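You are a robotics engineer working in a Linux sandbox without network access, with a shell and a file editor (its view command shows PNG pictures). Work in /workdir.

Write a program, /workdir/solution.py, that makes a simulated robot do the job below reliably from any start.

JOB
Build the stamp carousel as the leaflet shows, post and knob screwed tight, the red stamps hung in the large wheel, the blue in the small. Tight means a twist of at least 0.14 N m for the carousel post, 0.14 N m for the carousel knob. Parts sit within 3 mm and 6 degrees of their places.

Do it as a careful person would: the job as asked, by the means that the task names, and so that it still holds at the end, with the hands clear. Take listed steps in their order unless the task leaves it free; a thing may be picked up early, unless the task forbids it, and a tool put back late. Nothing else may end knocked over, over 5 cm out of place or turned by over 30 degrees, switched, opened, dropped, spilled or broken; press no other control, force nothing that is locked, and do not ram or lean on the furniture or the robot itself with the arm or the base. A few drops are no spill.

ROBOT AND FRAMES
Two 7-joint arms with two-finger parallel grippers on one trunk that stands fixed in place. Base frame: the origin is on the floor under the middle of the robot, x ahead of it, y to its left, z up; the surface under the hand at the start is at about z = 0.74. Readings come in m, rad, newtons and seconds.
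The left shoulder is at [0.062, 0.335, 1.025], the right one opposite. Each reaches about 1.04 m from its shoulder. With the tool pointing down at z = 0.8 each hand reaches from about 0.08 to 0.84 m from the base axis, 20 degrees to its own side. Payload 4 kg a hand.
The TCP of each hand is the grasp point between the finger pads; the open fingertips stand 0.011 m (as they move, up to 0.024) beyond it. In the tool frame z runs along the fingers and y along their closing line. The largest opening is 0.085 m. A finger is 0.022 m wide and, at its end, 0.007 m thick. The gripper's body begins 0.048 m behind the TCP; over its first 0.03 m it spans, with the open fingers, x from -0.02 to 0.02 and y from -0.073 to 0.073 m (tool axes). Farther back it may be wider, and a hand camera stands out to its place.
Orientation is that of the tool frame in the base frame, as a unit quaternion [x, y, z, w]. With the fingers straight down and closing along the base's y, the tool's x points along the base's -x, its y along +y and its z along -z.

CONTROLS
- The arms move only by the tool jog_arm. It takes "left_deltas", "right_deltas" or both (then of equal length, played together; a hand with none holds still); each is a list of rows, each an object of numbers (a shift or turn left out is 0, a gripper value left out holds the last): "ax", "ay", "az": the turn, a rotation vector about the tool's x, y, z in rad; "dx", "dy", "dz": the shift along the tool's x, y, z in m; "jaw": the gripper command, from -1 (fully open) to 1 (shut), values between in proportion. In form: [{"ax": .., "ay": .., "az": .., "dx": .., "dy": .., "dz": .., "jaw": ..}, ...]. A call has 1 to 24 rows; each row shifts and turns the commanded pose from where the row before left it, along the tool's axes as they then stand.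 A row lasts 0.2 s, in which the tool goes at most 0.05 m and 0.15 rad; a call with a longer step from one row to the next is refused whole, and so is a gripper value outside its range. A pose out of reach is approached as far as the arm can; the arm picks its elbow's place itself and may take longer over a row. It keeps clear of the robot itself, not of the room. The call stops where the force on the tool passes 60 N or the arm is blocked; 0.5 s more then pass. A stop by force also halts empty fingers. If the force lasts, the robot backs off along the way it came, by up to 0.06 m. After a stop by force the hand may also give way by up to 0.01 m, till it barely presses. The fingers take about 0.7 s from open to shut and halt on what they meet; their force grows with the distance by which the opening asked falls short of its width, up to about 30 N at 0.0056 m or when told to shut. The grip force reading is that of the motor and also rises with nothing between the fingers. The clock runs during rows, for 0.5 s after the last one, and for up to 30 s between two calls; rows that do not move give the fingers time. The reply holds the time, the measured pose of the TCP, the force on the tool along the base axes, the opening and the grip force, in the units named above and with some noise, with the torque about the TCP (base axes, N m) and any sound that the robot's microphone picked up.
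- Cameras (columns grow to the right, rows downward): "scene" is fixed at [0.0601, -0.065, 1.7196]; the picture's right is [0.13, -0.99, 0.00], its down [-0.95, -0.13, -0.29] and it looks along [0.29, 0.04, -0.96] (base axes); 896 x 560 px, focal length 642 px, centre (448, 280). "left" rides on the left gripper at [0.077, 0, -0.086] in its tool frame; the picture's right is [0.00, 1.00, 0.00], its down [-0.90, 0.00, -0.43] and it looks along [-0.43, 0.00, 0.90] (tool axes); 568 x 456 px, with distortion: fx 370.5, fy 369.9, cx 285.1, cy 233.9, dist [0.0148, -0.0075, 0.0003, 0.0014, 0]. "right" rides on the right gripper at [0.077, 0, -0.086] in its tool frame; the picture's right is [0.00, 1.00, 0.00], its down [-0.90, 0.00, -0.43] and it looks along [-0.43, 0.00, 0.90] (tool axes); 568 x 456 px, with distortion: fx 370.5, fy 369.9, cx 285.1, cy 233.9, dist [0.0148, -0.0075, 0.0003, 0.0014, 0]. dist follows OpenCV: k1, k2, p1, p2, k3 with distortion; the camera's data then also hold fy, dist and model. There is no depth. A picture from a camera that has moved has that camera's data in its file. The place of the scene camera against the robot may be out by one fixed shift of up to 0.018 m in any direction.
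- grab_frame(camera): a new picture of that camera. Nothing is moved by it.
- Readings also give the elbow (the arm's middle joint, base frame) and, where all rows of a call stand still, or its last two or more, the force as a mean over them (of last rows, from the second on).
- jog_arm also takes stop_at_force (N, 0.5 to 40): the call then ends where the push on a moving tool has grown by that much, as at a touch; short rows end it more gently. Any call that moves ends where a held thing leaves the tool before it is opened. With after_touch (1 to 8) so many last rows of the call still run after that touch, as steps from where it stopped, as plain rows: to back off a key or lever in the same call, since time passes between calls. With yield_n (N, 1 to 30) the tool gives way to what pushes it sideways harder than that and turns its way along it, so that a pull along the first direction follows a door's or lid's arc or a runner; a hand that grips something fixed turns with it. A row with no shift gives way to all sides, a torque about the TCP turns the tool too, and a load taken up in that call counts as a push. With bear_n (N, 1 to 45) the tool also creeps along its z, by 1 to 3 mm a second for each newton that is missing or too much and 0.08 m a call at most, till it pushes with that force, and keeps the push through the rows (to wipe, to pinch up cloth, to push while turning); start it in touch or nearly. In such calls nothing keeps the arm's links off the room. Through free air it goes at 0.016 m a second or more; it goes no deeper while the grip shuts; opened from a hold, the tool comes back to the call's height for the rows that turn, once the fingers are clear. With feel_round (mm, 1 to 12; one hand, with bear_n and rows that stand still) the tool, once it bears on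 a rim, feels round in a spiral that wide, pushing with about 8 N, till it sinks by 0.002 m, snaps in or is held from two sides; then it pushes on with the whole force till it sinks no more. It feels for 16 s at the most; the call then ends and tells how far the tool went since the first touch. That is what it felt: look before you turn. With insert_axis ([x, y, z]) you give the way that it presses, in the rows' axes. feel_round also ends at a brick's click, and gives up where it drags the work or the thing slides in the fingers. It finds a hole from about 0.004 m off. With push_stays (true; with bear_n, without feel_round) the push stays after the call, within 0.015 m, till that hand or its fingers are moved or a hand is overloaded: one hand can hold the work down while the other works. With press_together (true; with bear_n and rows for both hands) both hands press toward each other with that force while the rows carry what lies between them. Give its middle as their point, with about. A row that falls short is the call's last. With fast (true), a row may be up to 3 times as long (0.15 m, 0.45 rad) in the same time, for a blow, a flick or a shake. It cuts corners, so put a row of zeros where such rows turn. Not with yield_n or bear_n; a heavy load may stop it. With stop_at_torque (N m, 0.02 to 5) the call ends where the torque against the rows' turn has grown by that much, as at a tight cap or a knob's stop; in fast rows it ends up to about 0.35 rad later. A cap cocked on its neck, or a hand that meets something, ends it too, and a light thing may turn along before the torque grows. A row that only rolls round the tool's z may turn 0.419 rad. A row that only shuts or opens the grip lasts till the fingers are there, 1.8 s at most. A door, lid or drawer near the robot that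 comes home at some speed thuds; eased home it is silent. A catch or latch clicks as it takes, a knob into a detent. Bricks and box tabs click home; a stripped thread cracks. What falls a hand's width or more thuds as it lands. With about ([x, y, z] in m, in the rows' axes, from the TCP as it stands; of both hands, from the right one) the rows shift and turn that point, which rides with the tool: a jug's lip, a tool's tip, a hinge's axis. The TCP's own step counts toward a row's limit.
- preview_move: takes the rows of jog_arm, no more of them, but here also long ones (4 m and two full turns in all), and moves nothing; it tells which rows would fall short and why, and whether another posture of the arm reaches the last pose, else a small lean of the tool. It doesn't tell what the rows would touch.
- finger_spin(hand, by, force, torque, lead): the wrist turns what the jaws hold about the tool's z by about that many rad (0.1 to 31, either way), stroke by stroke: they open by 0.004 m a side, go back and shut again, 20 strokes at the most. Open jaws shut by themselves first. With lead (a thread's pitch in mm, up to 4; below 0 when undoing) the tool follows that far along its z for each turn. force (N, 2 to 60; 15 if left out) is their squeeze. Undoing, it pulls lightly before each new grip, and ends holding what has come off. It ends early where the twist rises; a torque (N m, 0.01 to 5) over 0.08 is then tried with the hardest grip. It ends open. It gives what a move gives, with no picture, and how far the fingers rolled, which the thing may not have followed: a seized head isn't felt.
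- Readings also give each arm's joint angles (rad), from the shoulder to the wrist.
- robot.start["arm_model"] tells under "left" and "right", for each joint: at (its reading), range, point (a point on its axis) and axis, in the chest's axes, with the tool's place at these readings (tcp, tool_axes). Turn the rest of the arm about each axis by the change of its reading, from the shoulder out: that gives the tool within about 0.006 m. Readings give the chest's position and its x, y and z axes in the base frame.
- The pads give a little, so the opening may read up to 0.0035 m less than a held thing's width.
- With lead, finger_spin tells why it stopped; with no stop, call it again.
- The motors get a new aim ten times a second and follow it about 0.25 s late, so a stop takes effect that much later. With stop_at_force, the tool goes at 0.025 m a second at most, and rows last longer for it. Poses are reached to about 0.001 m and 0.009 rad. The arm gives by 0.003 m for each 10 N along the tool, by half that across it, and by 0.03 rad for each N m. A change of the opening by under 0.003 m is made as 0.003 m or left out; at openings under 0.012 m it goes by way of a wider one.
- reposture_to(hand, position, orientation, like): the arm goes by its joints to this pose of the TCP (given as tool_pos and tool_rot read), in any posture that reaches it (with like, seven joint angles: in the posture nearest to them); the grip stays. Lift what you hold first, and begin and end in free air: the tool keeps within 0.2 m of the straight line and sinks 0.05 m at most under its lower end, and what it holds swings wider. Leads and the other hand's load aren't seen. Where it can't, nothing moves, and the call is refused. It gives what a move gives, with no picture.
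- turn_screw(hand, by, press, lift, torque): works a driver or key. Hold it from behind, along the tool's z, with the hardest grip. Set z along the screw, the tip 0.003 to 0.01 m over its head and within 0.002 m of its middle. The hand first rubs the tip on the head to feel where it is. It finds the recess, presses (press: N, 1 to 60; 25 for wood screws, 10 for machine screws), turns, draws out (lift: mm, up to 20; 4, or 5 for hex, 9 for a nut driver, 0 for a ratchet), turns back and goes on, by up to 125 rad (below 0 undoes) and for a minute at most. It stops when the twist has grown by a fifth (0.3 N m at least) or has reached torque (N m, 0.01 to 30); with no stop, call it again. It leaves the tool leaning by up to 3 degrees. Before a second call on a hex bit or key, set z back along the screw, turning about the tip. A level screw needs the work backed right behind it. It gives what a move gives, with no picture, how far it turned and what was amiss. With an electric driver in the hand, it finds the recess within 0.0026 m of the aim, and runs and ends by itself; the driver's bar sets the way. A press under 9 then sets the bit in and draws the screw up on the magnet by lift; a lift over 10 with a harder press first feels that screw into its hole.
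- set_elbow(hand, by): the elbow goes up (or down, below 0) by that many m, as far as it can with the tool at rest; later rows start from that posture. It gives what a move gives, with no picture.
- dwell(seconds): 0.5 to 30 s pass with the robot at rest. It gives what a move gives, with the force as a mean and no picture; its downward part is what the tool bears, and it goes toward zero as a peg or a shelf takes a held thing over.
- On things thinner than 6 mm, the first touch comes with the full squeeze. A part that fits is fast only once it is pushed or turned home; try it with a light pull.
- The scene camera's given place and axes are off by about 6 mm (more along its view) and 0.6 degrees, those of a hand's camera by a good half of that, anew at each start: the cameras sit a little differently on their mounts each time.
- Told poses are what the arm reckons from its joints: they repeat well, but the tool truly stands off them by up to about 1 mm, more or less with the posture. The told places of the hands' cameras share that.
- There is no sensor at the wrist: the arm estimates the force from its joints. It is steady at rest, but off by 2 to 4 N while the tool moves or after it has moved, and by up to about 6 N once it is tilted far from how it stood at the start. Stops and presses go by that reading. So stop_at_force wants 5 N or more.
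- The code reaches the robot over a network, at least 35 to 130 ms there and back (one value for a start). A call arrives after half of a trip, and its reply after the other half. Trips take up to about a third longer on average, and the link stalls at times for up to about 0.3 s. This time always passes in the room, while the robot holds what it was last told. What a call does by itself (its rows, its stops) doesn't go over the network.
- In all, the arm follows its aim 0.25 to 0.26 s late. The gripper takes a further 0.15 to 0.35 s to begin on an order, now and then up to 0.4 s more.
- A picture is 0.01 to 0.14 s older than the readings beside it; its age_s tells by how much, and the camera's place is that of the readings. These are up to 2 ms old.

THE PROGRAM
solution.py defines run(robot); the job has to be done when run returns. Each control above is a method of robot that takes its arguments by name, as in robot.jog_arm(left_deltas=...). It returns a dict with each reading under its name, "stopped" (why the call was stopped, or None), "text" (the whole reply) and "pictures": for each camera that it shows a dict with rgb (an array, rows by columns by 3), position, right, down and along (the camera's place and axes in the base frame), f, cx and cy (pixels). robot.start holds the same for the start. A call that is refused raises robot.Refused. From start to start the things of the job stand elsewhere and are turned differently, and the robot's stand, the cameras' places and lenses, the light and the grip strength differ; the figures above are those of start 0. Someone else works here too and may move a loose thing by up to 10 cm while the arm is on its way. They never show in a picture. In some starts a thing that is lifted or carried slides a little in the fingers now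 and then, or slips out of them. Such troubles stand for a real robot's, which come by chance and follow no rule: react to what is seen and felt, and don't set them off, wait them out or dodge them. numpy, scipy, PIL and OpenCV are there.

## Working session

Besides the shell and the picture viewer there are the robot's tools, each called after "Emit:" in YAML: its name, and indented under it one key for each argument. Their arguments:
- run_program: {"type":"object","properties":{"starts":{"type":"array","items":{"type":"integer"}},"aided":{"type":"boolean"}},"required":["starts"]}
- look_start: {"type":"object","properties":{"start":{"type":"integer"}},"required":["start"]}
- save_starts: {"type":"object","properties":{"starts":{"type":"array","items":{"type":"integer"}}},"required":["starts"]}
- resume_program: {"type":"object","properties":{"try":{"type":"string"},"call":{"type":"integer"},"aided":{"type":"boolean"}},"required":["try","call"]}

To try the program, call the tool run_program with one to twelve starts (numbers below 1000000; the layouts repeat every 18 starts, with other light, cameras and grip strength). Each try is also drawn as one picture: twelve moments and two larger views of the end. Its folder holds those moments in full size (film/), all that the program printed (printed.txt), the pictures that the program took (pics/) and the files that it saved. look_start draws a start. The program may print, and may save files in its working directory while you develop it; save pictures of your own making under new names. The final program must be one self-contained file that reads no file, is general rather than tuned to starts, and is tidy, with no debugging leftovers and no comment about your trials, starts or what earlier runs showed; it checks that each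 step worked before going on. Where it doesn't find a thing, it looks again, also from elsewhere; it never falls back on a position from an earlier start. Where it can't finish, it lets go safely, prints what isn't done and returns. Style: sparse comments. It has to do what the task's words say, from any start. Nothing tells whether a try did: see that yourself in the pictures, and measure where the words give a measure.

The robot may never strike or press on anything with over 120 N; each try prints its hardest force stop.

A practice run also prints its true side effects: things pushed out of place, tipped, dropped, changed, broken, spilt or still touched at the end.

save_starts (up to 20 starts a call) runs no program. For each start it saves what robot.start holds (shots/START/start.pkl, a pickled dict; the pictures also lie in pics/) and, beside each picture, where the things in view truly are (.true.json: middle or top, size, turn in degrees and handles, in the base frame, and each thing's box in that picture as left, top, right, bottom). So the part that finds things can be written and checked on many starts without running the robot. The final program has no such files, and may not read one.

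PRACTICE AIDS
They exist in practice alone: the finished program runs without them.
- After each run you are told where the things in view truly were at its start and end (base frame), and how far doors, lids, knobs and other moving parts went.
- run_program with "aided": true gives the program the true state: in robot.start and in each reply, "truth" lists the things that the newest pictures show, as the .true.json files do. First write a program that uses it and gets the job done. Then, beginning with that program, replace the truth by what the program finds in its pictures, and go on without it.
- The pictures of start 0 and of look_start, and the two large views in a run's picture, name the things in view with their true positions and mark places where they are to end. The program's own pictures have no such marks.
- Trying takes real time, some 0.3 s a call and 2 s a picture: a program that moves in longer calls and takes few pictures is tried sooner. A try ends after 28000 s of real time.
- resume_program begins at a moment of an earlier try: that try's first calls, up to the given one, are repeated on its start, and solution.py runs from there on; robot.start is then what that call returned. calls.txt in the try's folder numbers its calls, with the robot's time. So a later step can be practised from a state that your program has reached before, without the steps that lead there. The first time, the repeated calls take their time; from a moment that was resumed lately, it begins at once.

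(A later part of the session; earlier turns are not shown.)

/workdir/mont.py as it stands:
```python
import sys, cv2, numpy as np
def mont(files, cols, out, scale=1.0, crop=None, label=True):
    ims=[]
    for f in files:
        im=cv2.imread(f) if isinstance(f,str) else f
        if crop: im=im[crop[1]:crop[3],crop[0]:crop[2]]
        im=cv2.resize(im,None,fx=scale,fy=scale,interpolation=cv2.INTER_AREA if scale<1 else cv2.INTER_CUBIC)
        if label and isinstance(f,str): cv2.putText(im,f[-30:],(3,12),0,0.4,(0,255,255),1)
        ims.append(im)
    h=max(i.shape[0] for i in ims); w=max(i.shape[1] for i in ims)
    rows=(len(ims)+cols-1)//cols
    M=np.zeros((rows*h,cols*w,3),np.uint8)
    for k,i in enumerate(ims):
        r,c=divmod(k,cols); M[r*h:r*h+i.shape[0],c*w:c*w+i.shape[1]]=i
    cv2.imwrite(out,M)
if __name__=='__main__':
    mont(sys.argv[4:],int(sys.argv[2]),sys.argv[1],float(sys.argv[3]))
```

View /workdir/view/m0.png

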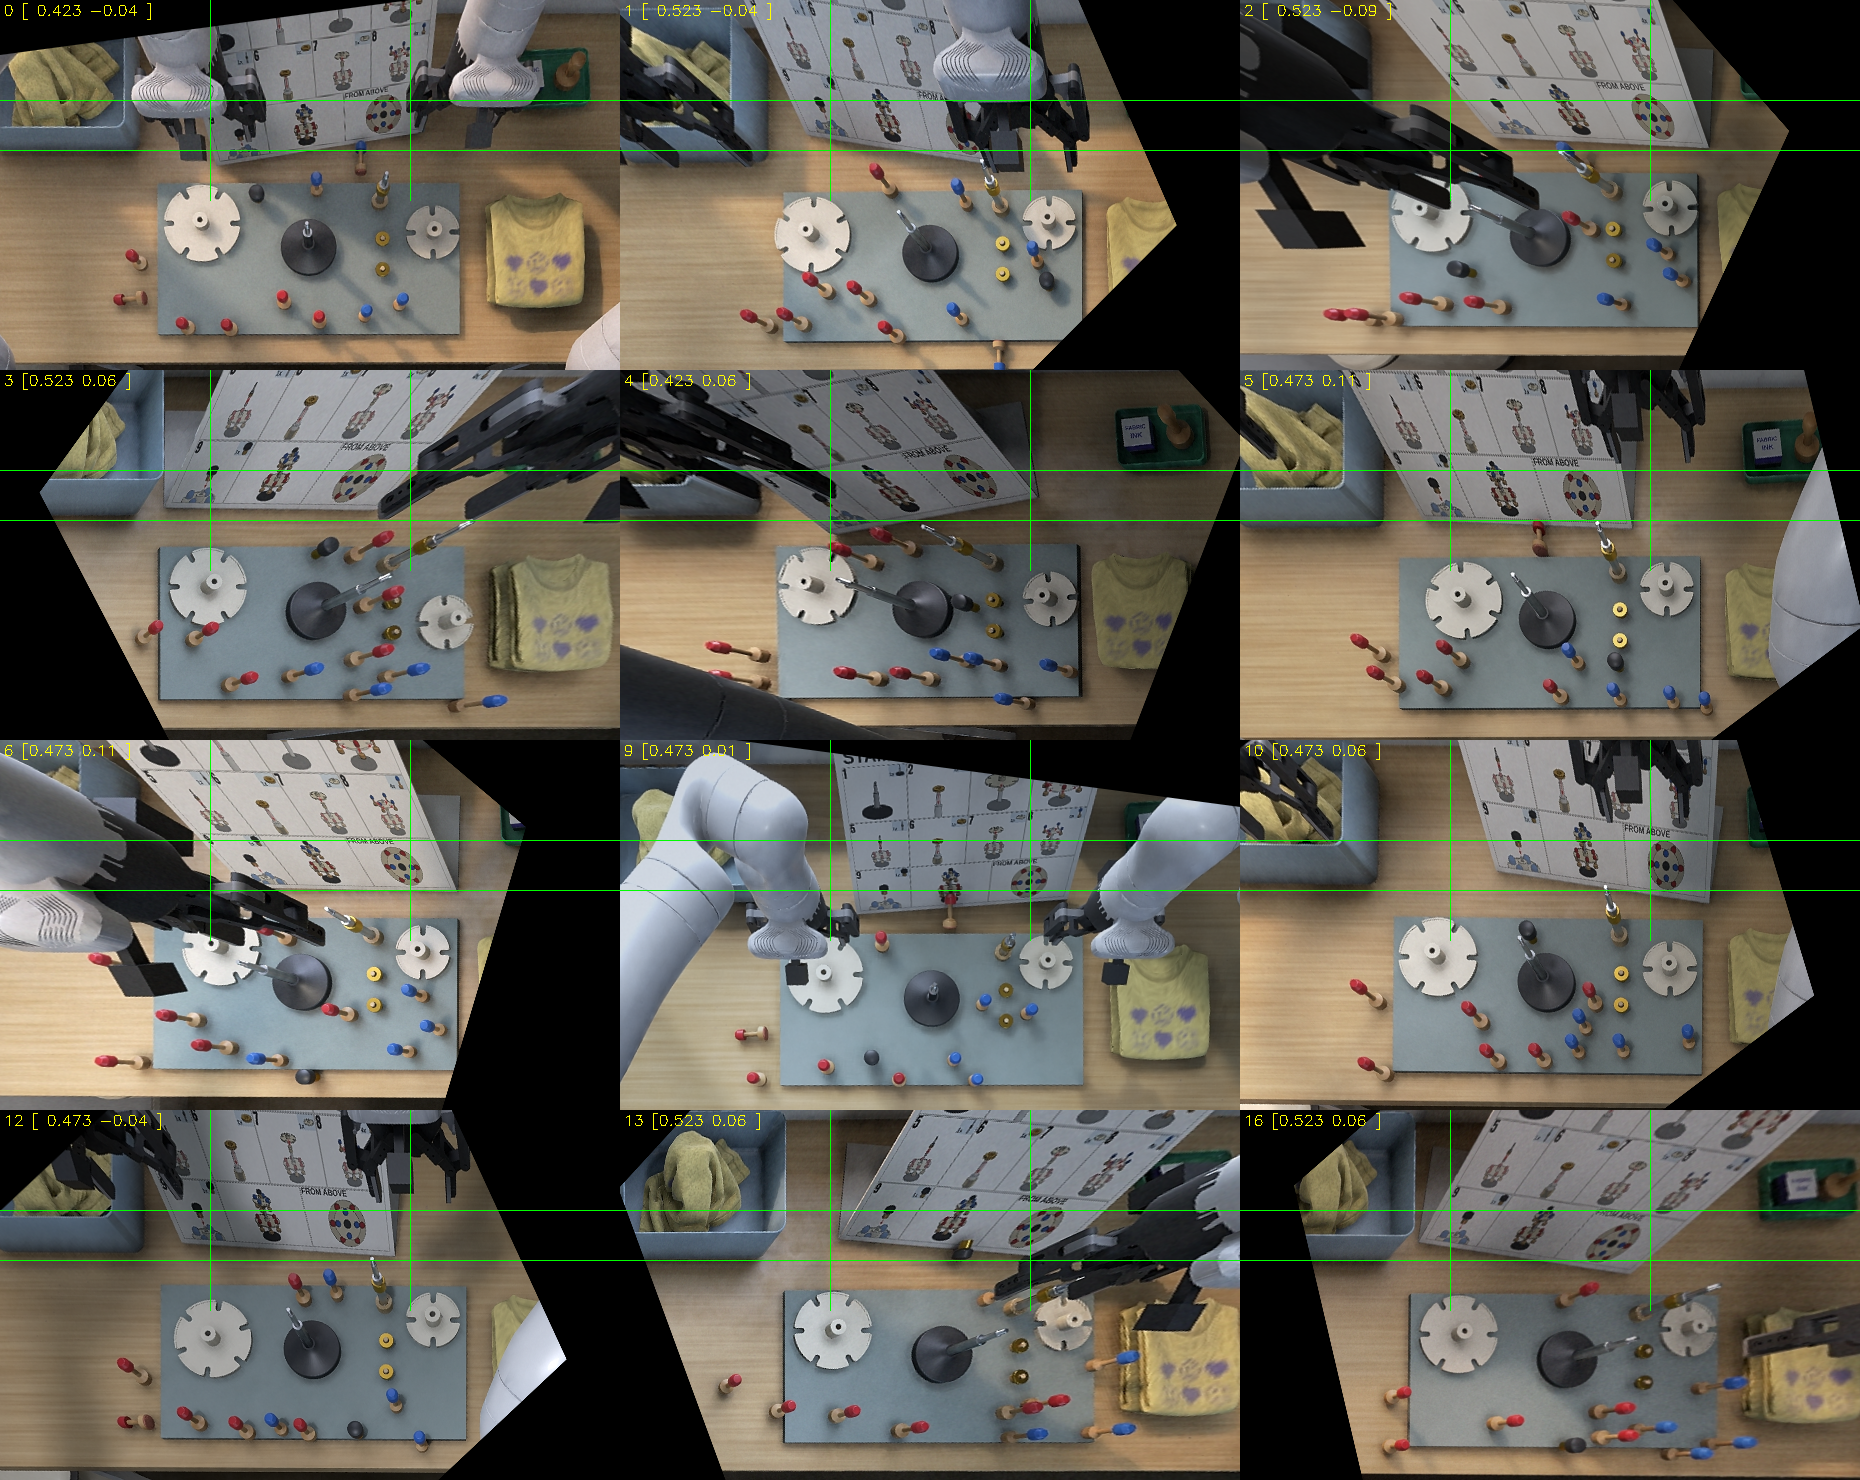

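```bash
cd /workdir; cat > dev/x_lib2.py <<'E'
import pickle
import numpy as np
import cv2
from scipy.spatial.transform import Rotation as Rot
np.set_printoptions(precision=2, suppress=True, linewidth=200)
DOWN = np.diag([-1.0, 1.0, -1.0]); UP = np.array([0, 0, 1.0])
def rv(v): return Rot.from_rotvec(v).as_matrix()
def rz(a): return rv([0, 0, a])
def jaw_for(w): return float(np.clip(1 - 2 * w / 0.085, -1, 1))
def note(r): return ' | '.join(l for l in r['text'].split('\n') if not l.startswith(('time', 'left_', 'right_', 'chest', 'left joints', 'right joints')))
class Arm:
    k = 0
    def __init__(s, robot, side):
        s.robot, s.side = robot, side
        s.take(robot.start); s.sync()
    def sync(s): s.cp, s.cR = s.p.copy(), s.R.copy()
    def take(s, r):
        s.r = r
        s.p = np.array(r[s.side + '_tool_pos']); s.R = Rot.from_quat(r[s.side + '_tool_rot']).as_matrix()
        s.q = np.array(r[s.side + '_joint angles']); s.f = np.array(r[s.side + '_force']); s.w = r[s.side + '_opening']
        if note(r): print('   NOTE', note(r))
        return r
    def jog(s, rows, **k):
        return s.take(s.robot.jog_arm(**{s.side + '_deltas': rows}, **k))
    def move(s, p, R=None, step=0.045, jaw=None, tag='', **k):
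        p = np.array(p, float); R = s.cR if R is None else R
        p0, R0 = s.cp, s.cR
        w = Rot.from_matrix(R0.T @ R).as_rotvec()
        n = int(max(1, np.ceil(np.linalg.norm(p - p0) / step), np.ceil(np.linalg.norm(w) / 0.14)))
        rows = []
        for i in range(n):
            d = (R0 @ rv(w * i / n)).T @ (p - p0) / n
            rows.append(dict(zip(('dx', 'dy', 'dz', 'ax', 'ay', 'az'), map(float, [*d, *(w / n)]))))
            if jaw is not None: rows[-1]['jaw'] = jaw_for(jaw)
        for i in range(0, len(rows), 24):
            r = s.jog(rows[i:i + 24], **k)
            if r['stopped']: break
        s.cp, s.cR = p, R
        e = s.p - p; a = Rot.from_matrix(s.R @ R.T).as_rotvec()
        if r['stopped'] or np.linalg.norm(e) > 0.003: s.sync()
        if tag or np.linalg.norm(e) > 0.003: print(f'{tag} {s.side[0]} t={r["time"]:.1f} to {p*1000} err {e*1000} ang {a*1000} f {s.f} w {s.w}')
        return r
    def fine(s, p, tol=0.0004):
        p = np.array(p, float); aim = p.copy(); s.move(aim); es = []
        for i in range(5):
            e = p - s.p; es.append(e * 1000)
            if np.hypot(*e[:2]) < tol: break
            aim = aim + e * [0.7, 0.7, 0]
            d = s.cR.T @ (aim - s.cp)
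            s.jog([dict(dx=d[0], dy=d[1], dz=d[2] - 0.005), {}, dict(dz=0.005)]); s.cp = aim.copy()
        print('  fine', *[e[:2] for e in es])
    def grip(s, w):
        s.jog([{'jaw': jaw_for(w)}]); print('  grip', w, s.w, s.r[s.side + '_grasp_force'], s.f)
    def pic(s, name, cam=None):
        cam = cam or s.side
        r = s.robot.grab_frame(camera=cam)
        P = dict(r['pictures'][cam], tp=s.p, tR=s.R, q=s.q, w=s.w, truth=r.get('truth'))
        name = f'{name}_{cam[0]}{Arm.k}'; Arm.k += 1
        pickle.dump(P, open(name + '.pkl', 'wb')); cv2.imwrite(name + '.png', P['rgb'][..., ::-1])
        return r.get('truth')
def near(T, name, p):
    return min([t for t in T if name in t['name']] or [None], key=lambda t: np.linalg.norm(np.array(t['centre'])[:2] - p[:2]) if t else 0)
E
cat > dev/e4.py <<'E'
B = np.array([0.523, 0.060, 0.749]); HI = 1.0
def fetch(a, xy, ztip, w, yaw, name):
    a.move([*a.cp[:2], max(a.cp[2], HI)])
    a.move([*xy, a.cp[2]], rz(yaw) @ DOWN, jaw=w + 0.012)
    a.move([*xy, ztip + 0.024 + 0.06]); a.pic('pre' + name)
    a.move([*xy, ztip + 0.024], step=0.02, tag='down')
    a.grip(0)
    a.move([*xy, ztip + 0.024 + 0.04], step=0.015)
    a.move([*xy, HI + 0.06], tag='lifted')
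def onpin(a, zrest, ztop, below, yaw, name, w):
    a.move([*B[:2], a.cp[2]], rz(yaw) @ DOWN)
    a.move([*B[:2], ztop + below + 0.02]); T = a.pic('over' + name); print(near(T, name, B))
    a.fine([*B[:2], ztop + below + 0.004])
    a.move([a.cp[0], a.cp[1], zrest + below - 0.003], step=0.003, stop_at_force=8, tag='insert')
    T = a.pic('in' + name); print(near(T, name, B))
    a.grip(w + 0.01)
    a.move(a.cp + 0.05 * UP); T = a.pic('left' + name); print(near(T, name, B))
def screw(a, zrest, ztop, below, yaw, name, w):
    a.move([*B[:2], a.cp[2]], rz(yaw) @ DOWN)
    a.move([*B[:2], ztop + below + 0.02]); T = a.pic('over' + name); print(near(T, name, B))
    a.fine([*B[:2], ztop + below + 0.004])
    a.move([a.cp[0], a.cp[1], zrest + below - 0.003], step=0.002, stop_at_force=6, tag='touch')
    T = a.pic('in' + name); print(near(T, name, B))
    for i in range(10):
        r = a.take(a.robot.finger_spin(hand=a.side, by=6.28, force=15, torque=0.2, lead=1.25)); a.sync()
        print('spin', r['time'], a.p * 1000, a.f, a.r[a.side + '_torque'], a.w, {k: v for k, v in r.items() if not k.startswith(('left_', 'right_', 'chest', 'text', 'truth'))})
        T = a.pic('spin' + name); print(near(T, name, B))
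        if 'twist' in note(r) or 'torque' in note(r) or 'tight' in note(r): break
    a.grip(w + 0.01)
    a.move(a.cp + 0.06 * UP); a.pic('left' + name)
def hang(a, ang, r, R, ztop, yaw, name):
    d = np.array([np.cos(ang), np.sin(ang), 0]); z = ztop + 0.024 + 0.002
    at = lambda rr, dz: np.r_[B[:2] + rr * d[:2], z + dz]
    a.move([*at(R + 0.02, 0)[:2], a.cp[2]], rz(yaw) @ DOWN)
    a.move(at(R + 0.02, 0.01)); T = a.pic('before' + name)
    a.move(at(r, 0.01), step=0.006, tag='slid')
    a.move(at(r, 0.001), step=0.004, tag='lowered')
    a.grip(0.032); a.move(at(r, 0.05)); T = a.pic('hung' + name); print(near(T, name, a.p), near(T, 'large' if r > 0.05 else 'small', B))
def run(robot):
    L, R = Arm(robot, 'left'), Arm(robot, 'right')
    L.move([0.35, 0.42, 1.08])
    fetch(R, B[:2] + [-0.045, -0.145], 0.7535, 0.028, -np.pi / 4, 'washer')
    onpin(R, 0.829, 0.869, 0.0205, 0, 'washer', 0.028)
    R.move([*R.cp[:2], 1.05]); R.move([0.35, -0.35, 1.08])
    fetch(L, [0.571, 0.27], 0.756, 0.03, 0, 'large')
    onpin(L, 0.834, 0.869, 0.031, 0, 'large', 0.03)
    for xy, zf, ang, yaw in (([0.468, 0.299], 0.749, np.pi / 2, np.pi / 2), ([0.379, 0.229], 0.749, 5 * np.pi / 6, -np.pi / 6)):
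        fetch(L, xy, zf + 0.046, 0.022, 0, 'red')
        hang(L, ang, 0.06, 0.075, 0.839, yaw, 'red')
    L.move([*L.cp[:2], 1.05]); L.move([0.35, 0.42, 1.08], DOWN)
    fetch(R, B[:2] + [0.09, -0.14], 0.749 + 0.049, 0.025, -np.pi / 4, 'post')
    screw(R, 0.857, 0.869, 0.073, -np.pi / 2, 'post', 0.025)
E
cat dev/x_lib2.py dev/e4.py > solution.py
```

```text
(no output)
```

Emit:
run_program:
  starts: [3]
  aided: true

```text
start 3: the program ran to its end; ended at 248 s after 100 calls; force stops 0; side effects: none; picture: runs/007_start3/film.png
truly, at the start (base frame, m): brass washer middle [0.538, -0.085, 0.759], turned -90.0 degrees; large wheel middle [0.571, 0.27, 0.76], turned -90.0 degrees; red knob stamp middle [0.468, 0.299, 0.78], turned 97.0 degrees; red knob stamp middle [0.379, 0.229, 0.78], turned 145.0 degrees; red knob stamp middle [0.428, -0.013, 0.78], turned -155.0 degrees; red knob stamp middle [0.475, 0.393, 0.771], turned -170.0 degrees; red knob stamp middle [0.532, -0.031, 0.78], turned -127.0 degrees; red knob stamp middle [0.63, -0.013, 0.78], turned -158.0 degrees; brass washer middle [0.478, -0.085, 0.759], turned -90.0 degrees; small wheel middle [0.501, -0.195, 0.76], turned 4.0 degrees; blue knob stamp middle [0.395, 0.112, 0.78], turned -171.0 degrees; blue knob stamp middle [0.394, -0.077, 0.78], turned -46.0 degrees; blue knob stamp middle [0.358, -0.009, 0.78], turned 177.0 degrees; blue knob stamp middle [0.338, -0.23, 0.771], turned 39.0 degrees; carousel post middle [0.613, -0.08, 0.806], turned 90.0 degrees; carousel knob middle [0.636, 0.055, 0.765], turned -36.0 degrees
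truly, at the end (base frame, m): brass washer middle [0.538, -0.085, 0.759], turned -90.0 degrees; large wheel middle [0.523, 0.06, 0.845], turned -90.0 degrees; red knob stamp middle [0.522, 0.12, 0.825], turned -173.0 degrees; red knob stamp middle [0.472, 0.089, 0.825], turned 115.0 degrees; red knob stamp middle [0.428, -0.013, 0.78], turned -155.0 degrees; red knob stamp middle [0.475, 0.393, 0.771], turned -170.0 degrees; red knob stamp middle [0.532, -0.031, 0.78], turned -127.0 degrees; red knob stamp middle [0.63, -0.013, 0.78], turned -158.0 degrees; small wheel middle [0.501, -0.195, 0.76], turned 4.0 degrees; blue knob stamp middle [0.395, 0.112, 0.78], turned -171.0 degrees; blue knob stamp middle [0.394, -0.077, 0.78], turned -46.0 degrees; blue knob stamp middle [0.358, -0.009, 0.78], turned 177.0 degrees; blue knob stamp middle [0.338, -0.23, 0.771], turned 39.0 degrees; carousel post middle [0.523, 0.06, 0.914], turned 48.0 degrees; carousel knob middle [0.636, 0.055, 0.765], turned -36.0 degrees; carousel foot middle [0.523, 0.06, 0.808], turned -90.0 degrees
23, 0.06, 0.845], 'size': [0.149, 0.15, 0.022], 'yaw': -90.0, 'tilt': 1, 'foot_top_z': [0.832, 0.859]}
down r t=107.8 to [613. -80. 822.] err [-1.4 -1.  -0.7] ang [-1.85  0.77  1.36] f [0.6 0.4 1. ] w 0.0384
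  grip 0 0.024 25.9 [1.  0.8 0.3]
lifted r t=111.8 to [ 613.  -80. 1060.] err [-1.4  0.  -0.5] ang [-1.08  2.61  1.36] f [ 0.9  1.5 -4. ] w 0.024
{'name': 'carousel post', 'centre': [0.522, 0.058, 0.946], 'size': [0.025, 0.025, 0.114], 'yaw': 45.0, 'tilt': 0, 'foot_top_z': [0.889, 1.003]}
  fine [ 1.2 -0.2] [ 0.2 -0.1]
   NOTE stopped in row 10 (right hand): the force on the tool changed by as much as was asked; the commanded pose now lies on the row's line, as far along as the tool got
touch r t=119.5 to [523.84  59.86 927.  ] err [-1.04  1.44  7.5 ] ang [5.66 2.83 2.83] f [1.5 3.3 0.5] w 0.024
{'name': 'carousel post', 'centre': [0.523, 0.06, 0.919], 'size': [0.025, 0.025, 0.114], 'yaw': 45.0, 'tilt': 0, 'foot_top_z': [0.862, 0.976]}
   NOTE fingers rolled: 6.283 | strokes: 3
spin 142.1 [522.5  59.9 933.2] [ 0.2  0.5 -0.8] [0.0, -0.19, 0.04] 0.0381 {'stopped': None, 'time': 142.1, 'fingers rolled': 6.283, 'strokes': 3, 'pictures': {}}
{'name': 'carousel post', 'centre': [0.523, 0.06, 0.918], 'size': [0.025, 0.025, 0.114], 'yaw': 45.0, 'tilt': 0, 'foot_top_z': [0.861, 0.975]}
   NOTE fingers rolled: 6.283 | strokes: 3
spin 173.7 [522.6  59.1 931.7] [ 1.1  1.4 -2. ] [-0.13, 0.1, -0.1] 0.0381 {'stopped': None, 'time': 173.7, 'fingers rolled': 6.283, 'strokes': 3, 'pictures': {}}
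{'name': 'carousel post', 'centre': [0.523, 0.06, 0.917], 'size': [0.025, 0.025, 0.114], 'yaw': 45.0, 'tilt': 0, 'foot_top_z': [0.86, 0.974]}
   NOTE fingers rolled: 6.283 | strokes: 3
spin 206.0 [522.4  59.5 929.9] [-0.7 -0.3  0.4] [0.09, -0.2, -0.05] 0.0381 {'stopped': None, 'time': 206.0, 'fingers rolled': 6.283, 'strokes': 3, 'pictures': {}}
{'name': 'carousel post', 'centre': [0.523, 0.06, 0.915], 'size': [0.025, 0.025, 0.114], 'yaw': 45.0, 'tilt': 0, 'foot_top_z': [0.858, 0.972]}
   NOTE fingers rolled: 5.655 | strokes: 4 | stopped: the twist at the wrist rose to the torque asked for
spin 245.6 [522.4  59.7 927.7] [ 0.3  2.2 -0.4] [-0.35, -0.11, 0.0] 0.0376 {'stopped': 'the twist at the wrist rose to the torque asked for', 'time': 245.6, 'fingers rolled': 5.655, 'strokes': 4, 'pictures': {}}
{'name': 'carousel post', 'centre': [0.523, 0.06, 0.914], 'size': [0.025, 0.025, 0.114], 'yaw': 48.0, 'tilt': 0, 'foot_top_z': [0.857, 0.971]}
  grip 0.035 0.0348 0.0 [ 0.2  2.3 -0.3]
```

```bash
cd /workdir; sed -e "s/'size': [^]]*], //g" -e "s/the commanded pose.*//" runs/007_start3/printed.txt | head -48 | cut -c1-260; python3 -c "
from mont import mont
import glob,re
d='runs/007_start3/'
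fs=[f for f in glob.glob(d+'*_[lr]*.png')]
fs.sort(key=lambda f:int(re.findall(r'(\d+).png',f)[0]))
fs=[f for f in fs if 'spin' not in f and 'prered' not in f and 'left' not in f]
mont(fs[:12],4,'view/m0.png',0.8)"
```

```text
down r t=7.1 to [478.  -85.  777.5] err [-0.8 -0.3 -0.5] ang [ 1.53  3.69 -0.49] f [-0.2  0.8 -0.3] w 0.0405
  grip 0 0.0281 25.8 [-0.1  0.9  0. ]
lifted r t=11.6 to [ 478.  -85. 1060.] err [-0.7 -0.9  0.1] ang [ 3.38  2.93 -0.49] f [0.7 1.  0.3] w 0.0281
{'name': 'brass washer', 'centre': [0.523, 0.06, 0.892], 'yaw': -45.0, 'tilt': 2, 'foot_top_z': [0.889, 0.895]}
  fine [0.9 0. ] [0. 0.]
insert r t=20.6 to [523.63  60.   846.5 ] err [-0.83 -0.2   2.6 ] ang [0. 2. 2.] f [-0.9  1.1  2.7] w 0.0281
{'name': 'brass washer', 'centre': [0.523, 0.06, 0.832], 'yaw': -45.0, 'tilt': 2, 'foot_top_z': [0.829, 0.835]}
  grip 0.038 0.0384 0.0 [ 0.   2.1 -1.1]
{'name': 'brass washer', 'centre': [0.523, 0.06, 0.831], 'yaw': -45.0, 'tilt': 0, 'foot_top_z': [0.829, 0.834]}
down l t=34.9 to [571. 270. 780.] err [ 0.6 -0.1  0.3] ang [ 4. -2.  0.] f [ 0.4 -0.4  1.3] w 0.042
  grip 0 0.0299 25.7 [ 0.4 -0.8  1.6]
lifted l t=40.6 to [ 571.  270. 1060.] err [-0.5  0.2 -0.6] ang [ 2. -2.  0.] f [ 1.7 -0.3  0.5] w 0.0299
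{'name': 'large wheel', 'centre': [0.523, 0.06, 0.899], 'yaw': -90.0, 'tilt': 0, 'foot_top_z': [0.888, 0.911]}
  fine [-0.8  0.5] [ 0.1 -0.5] [0.  0.2]
   NOTE stopped in row 15 (left hand): the force on the tool changed by as much as was asked; 
insert l t=52.3 to [522.51  60.   862.  ] err [0.89 0.2  3.1 ] ang [ 4. -2.  0.] f [ 2.2 -1.   2.6] w 0.0299
{'name': 'large wheel', 'centre': [0.523, 0.06, 0.845], 'yaw': -90.0, 'tilt': 0, 'foot_top_z': [0.834, 0.856]}
  grip 0.04 0.0405 0.2 [ 2.1 -1.1  2.4]
{'name': 'large wheel', 'centre': [0.523, 0.06, 0.845], 'yaw': -90.0, 'tilt': 0, 'foot_top_z': [0.834, 0.856]}
down l t=61.4 to [468. 299. 819.] err [-0.7 -0.7 -0. ] ang [0. 0. 0.] f [ 1.7 -0.5  1.4] w 0.0343
  grip 0 0.0216 25.4 [ 1.  -1.4  4.1]
lifted l t=66.0 to [ 468.  299. 1060.] err [ 0.   0.4 -0.7] ang [-4.  0.  0.] f [-0.1 -1.5  0.4] w 0.0216
slid l t=72.5 to [523. 120. 875.] err [-0.6  0.8 -1.2] ang [-5.66  0.    0.  ] f [2.2 0.1 1. ] w 0.0216
lowered l t=73.6 to [523. 120. 866.] err [-0.6  0.7 -0.5] ang [-5.66  0.    0.  ] f [1.5 0.6 1.9] w 0.0216
  grip 0.032 0.0316 0.0 [1.5 0.4 1. ]
{'name': 'red knob stamp', 'centre': [0.522, 0.12, 0.826], 'yaw': -173.0, 'tilt': 0, 'foot_top_z': [0.795, 0.857]} {'name': 'large wheel', 'centre': [0.523, 0.06, 0.845], 'yaw': -90.0, 'tilt': 0, 'foot_top_z': [0.834, 0.856]}
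down l t=82.3 to [379. 229. 819.] err [-0.5  0.6 -1. ] ang [-4.  4.  2.] f [ 1.3 -0.6  1.5] w 0.0348
  grip 0 0.0216 25.7 [ 1.6 -0.9  2.1]
lifted l t=86.2 to [ 379.  229. 1060.] err [-0.3  1.  -1. ] ang [-4.  4.  2.] f [1.1 0.8 1. ] w 0.0216
slid l t=92.6 to [471.04  90.   875.  ] err [-0.24  0.4   0.  ] ang [-1.41  2.45  3.55] f [ 0.2 -0.2  1.6] w 0.0216
lowered l t=93.8 to [471.04  90.   866.  ] err [0.06 0.3  0.  ] ang [-1.41  2.45  3.55] f [ 0.6 -0.9  1.8] w 0.0216
  grip 0.032 0.0316 0.0 [ 0.8 -1.4  2.1]
{'name': 'red knob stamp', 'centre': [0.471, 0.09, 0.825], 'yaw': 116.0, 'tilt': 1, 'foot_top_z': [0.794, 0.856]} {'name': 'large wheel', 'centre': [0.523, 0.06, 0.845], 'yaw': -90.0, 'tilt': 1, 'foot_top_z': [0.832, 0.859]}
down r t=107.8 to [613. -80. 822.] err [-1.4 -1.  -0.7] ang [-1.85  0.77  1.36] f [0.6 0.4 1. ] w 0.0384
  grip 0 0.024 25.9 [1.  0.8 0.3]
lifted r t=111.8 to [ 613.  -80. 1060.] err [-1.4  0.  -0.5] ang [-1.08  2.61  1.36] f [ 0.9  1.5 -4. ] w 0.024
{'name': 'carousel post', 'centre': [0.522, 0.058, 0.946], 'yaw': 45.0, 'tilt': 0, 'foot_top_z': [0.889, 1.003]}
  fine [ 1.2 -0.2] [ 0.2 -0.1]
   NOTE stopped in row 10 (right hand): the force on the tool changed by as much as was asked; 
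touch r t=119.5 to [523.84  59.86 927.  ] err [-1.04  1.44  7.5 ] ang [5.66 2.83 2.83] f [1.5 3.3 0.5] w 0.024
{'name': 'carousel post', 'centre': [0.523, 0.06, 0.919], 'yaw': 45.0, 'tilt': 0, 'foot_top_z': [0.862, 0.976]}
   NOTE fingers rolled: 6.283 | strokes: 3
spin 142.1 [522.5  59.9 933.2] [ 0.2  0.5 -0.8] [0.0, -0.19, 0.04] 0.0381 {'stopped': None, 'time': 142.1, 'fingers rolled': 6.283, 'strokes': 3, 'pictures': {}}
{'name': 'carousel post', 'centre': [0.523, 0.06, 0.918], 'yaw': 45.0, 'tilt': 0, 'foot_top_z': [0.861, 0.975]}
   NOTE fingers rolled: 6.283 | strokes: 3
spin 173.7 [522.6  59.1 931.7] [ 1.1  1.4 -2. ] [-0.13, 0.1, -0.1] 0.0381 {'stopped': None, 'time': 173.7, 'fingers rolled': 6.283, 'strokes': 3, 'pictures': {}}
{'name': 'carousel post', 'centre': [0.523, 0.06, 0.917], 'yaw': 45.0, 'tilt': 0, 'foot_top_z': [0.86, 0.974]}
   NOTE fingers rolled: 6.283 | strokes: 3
```

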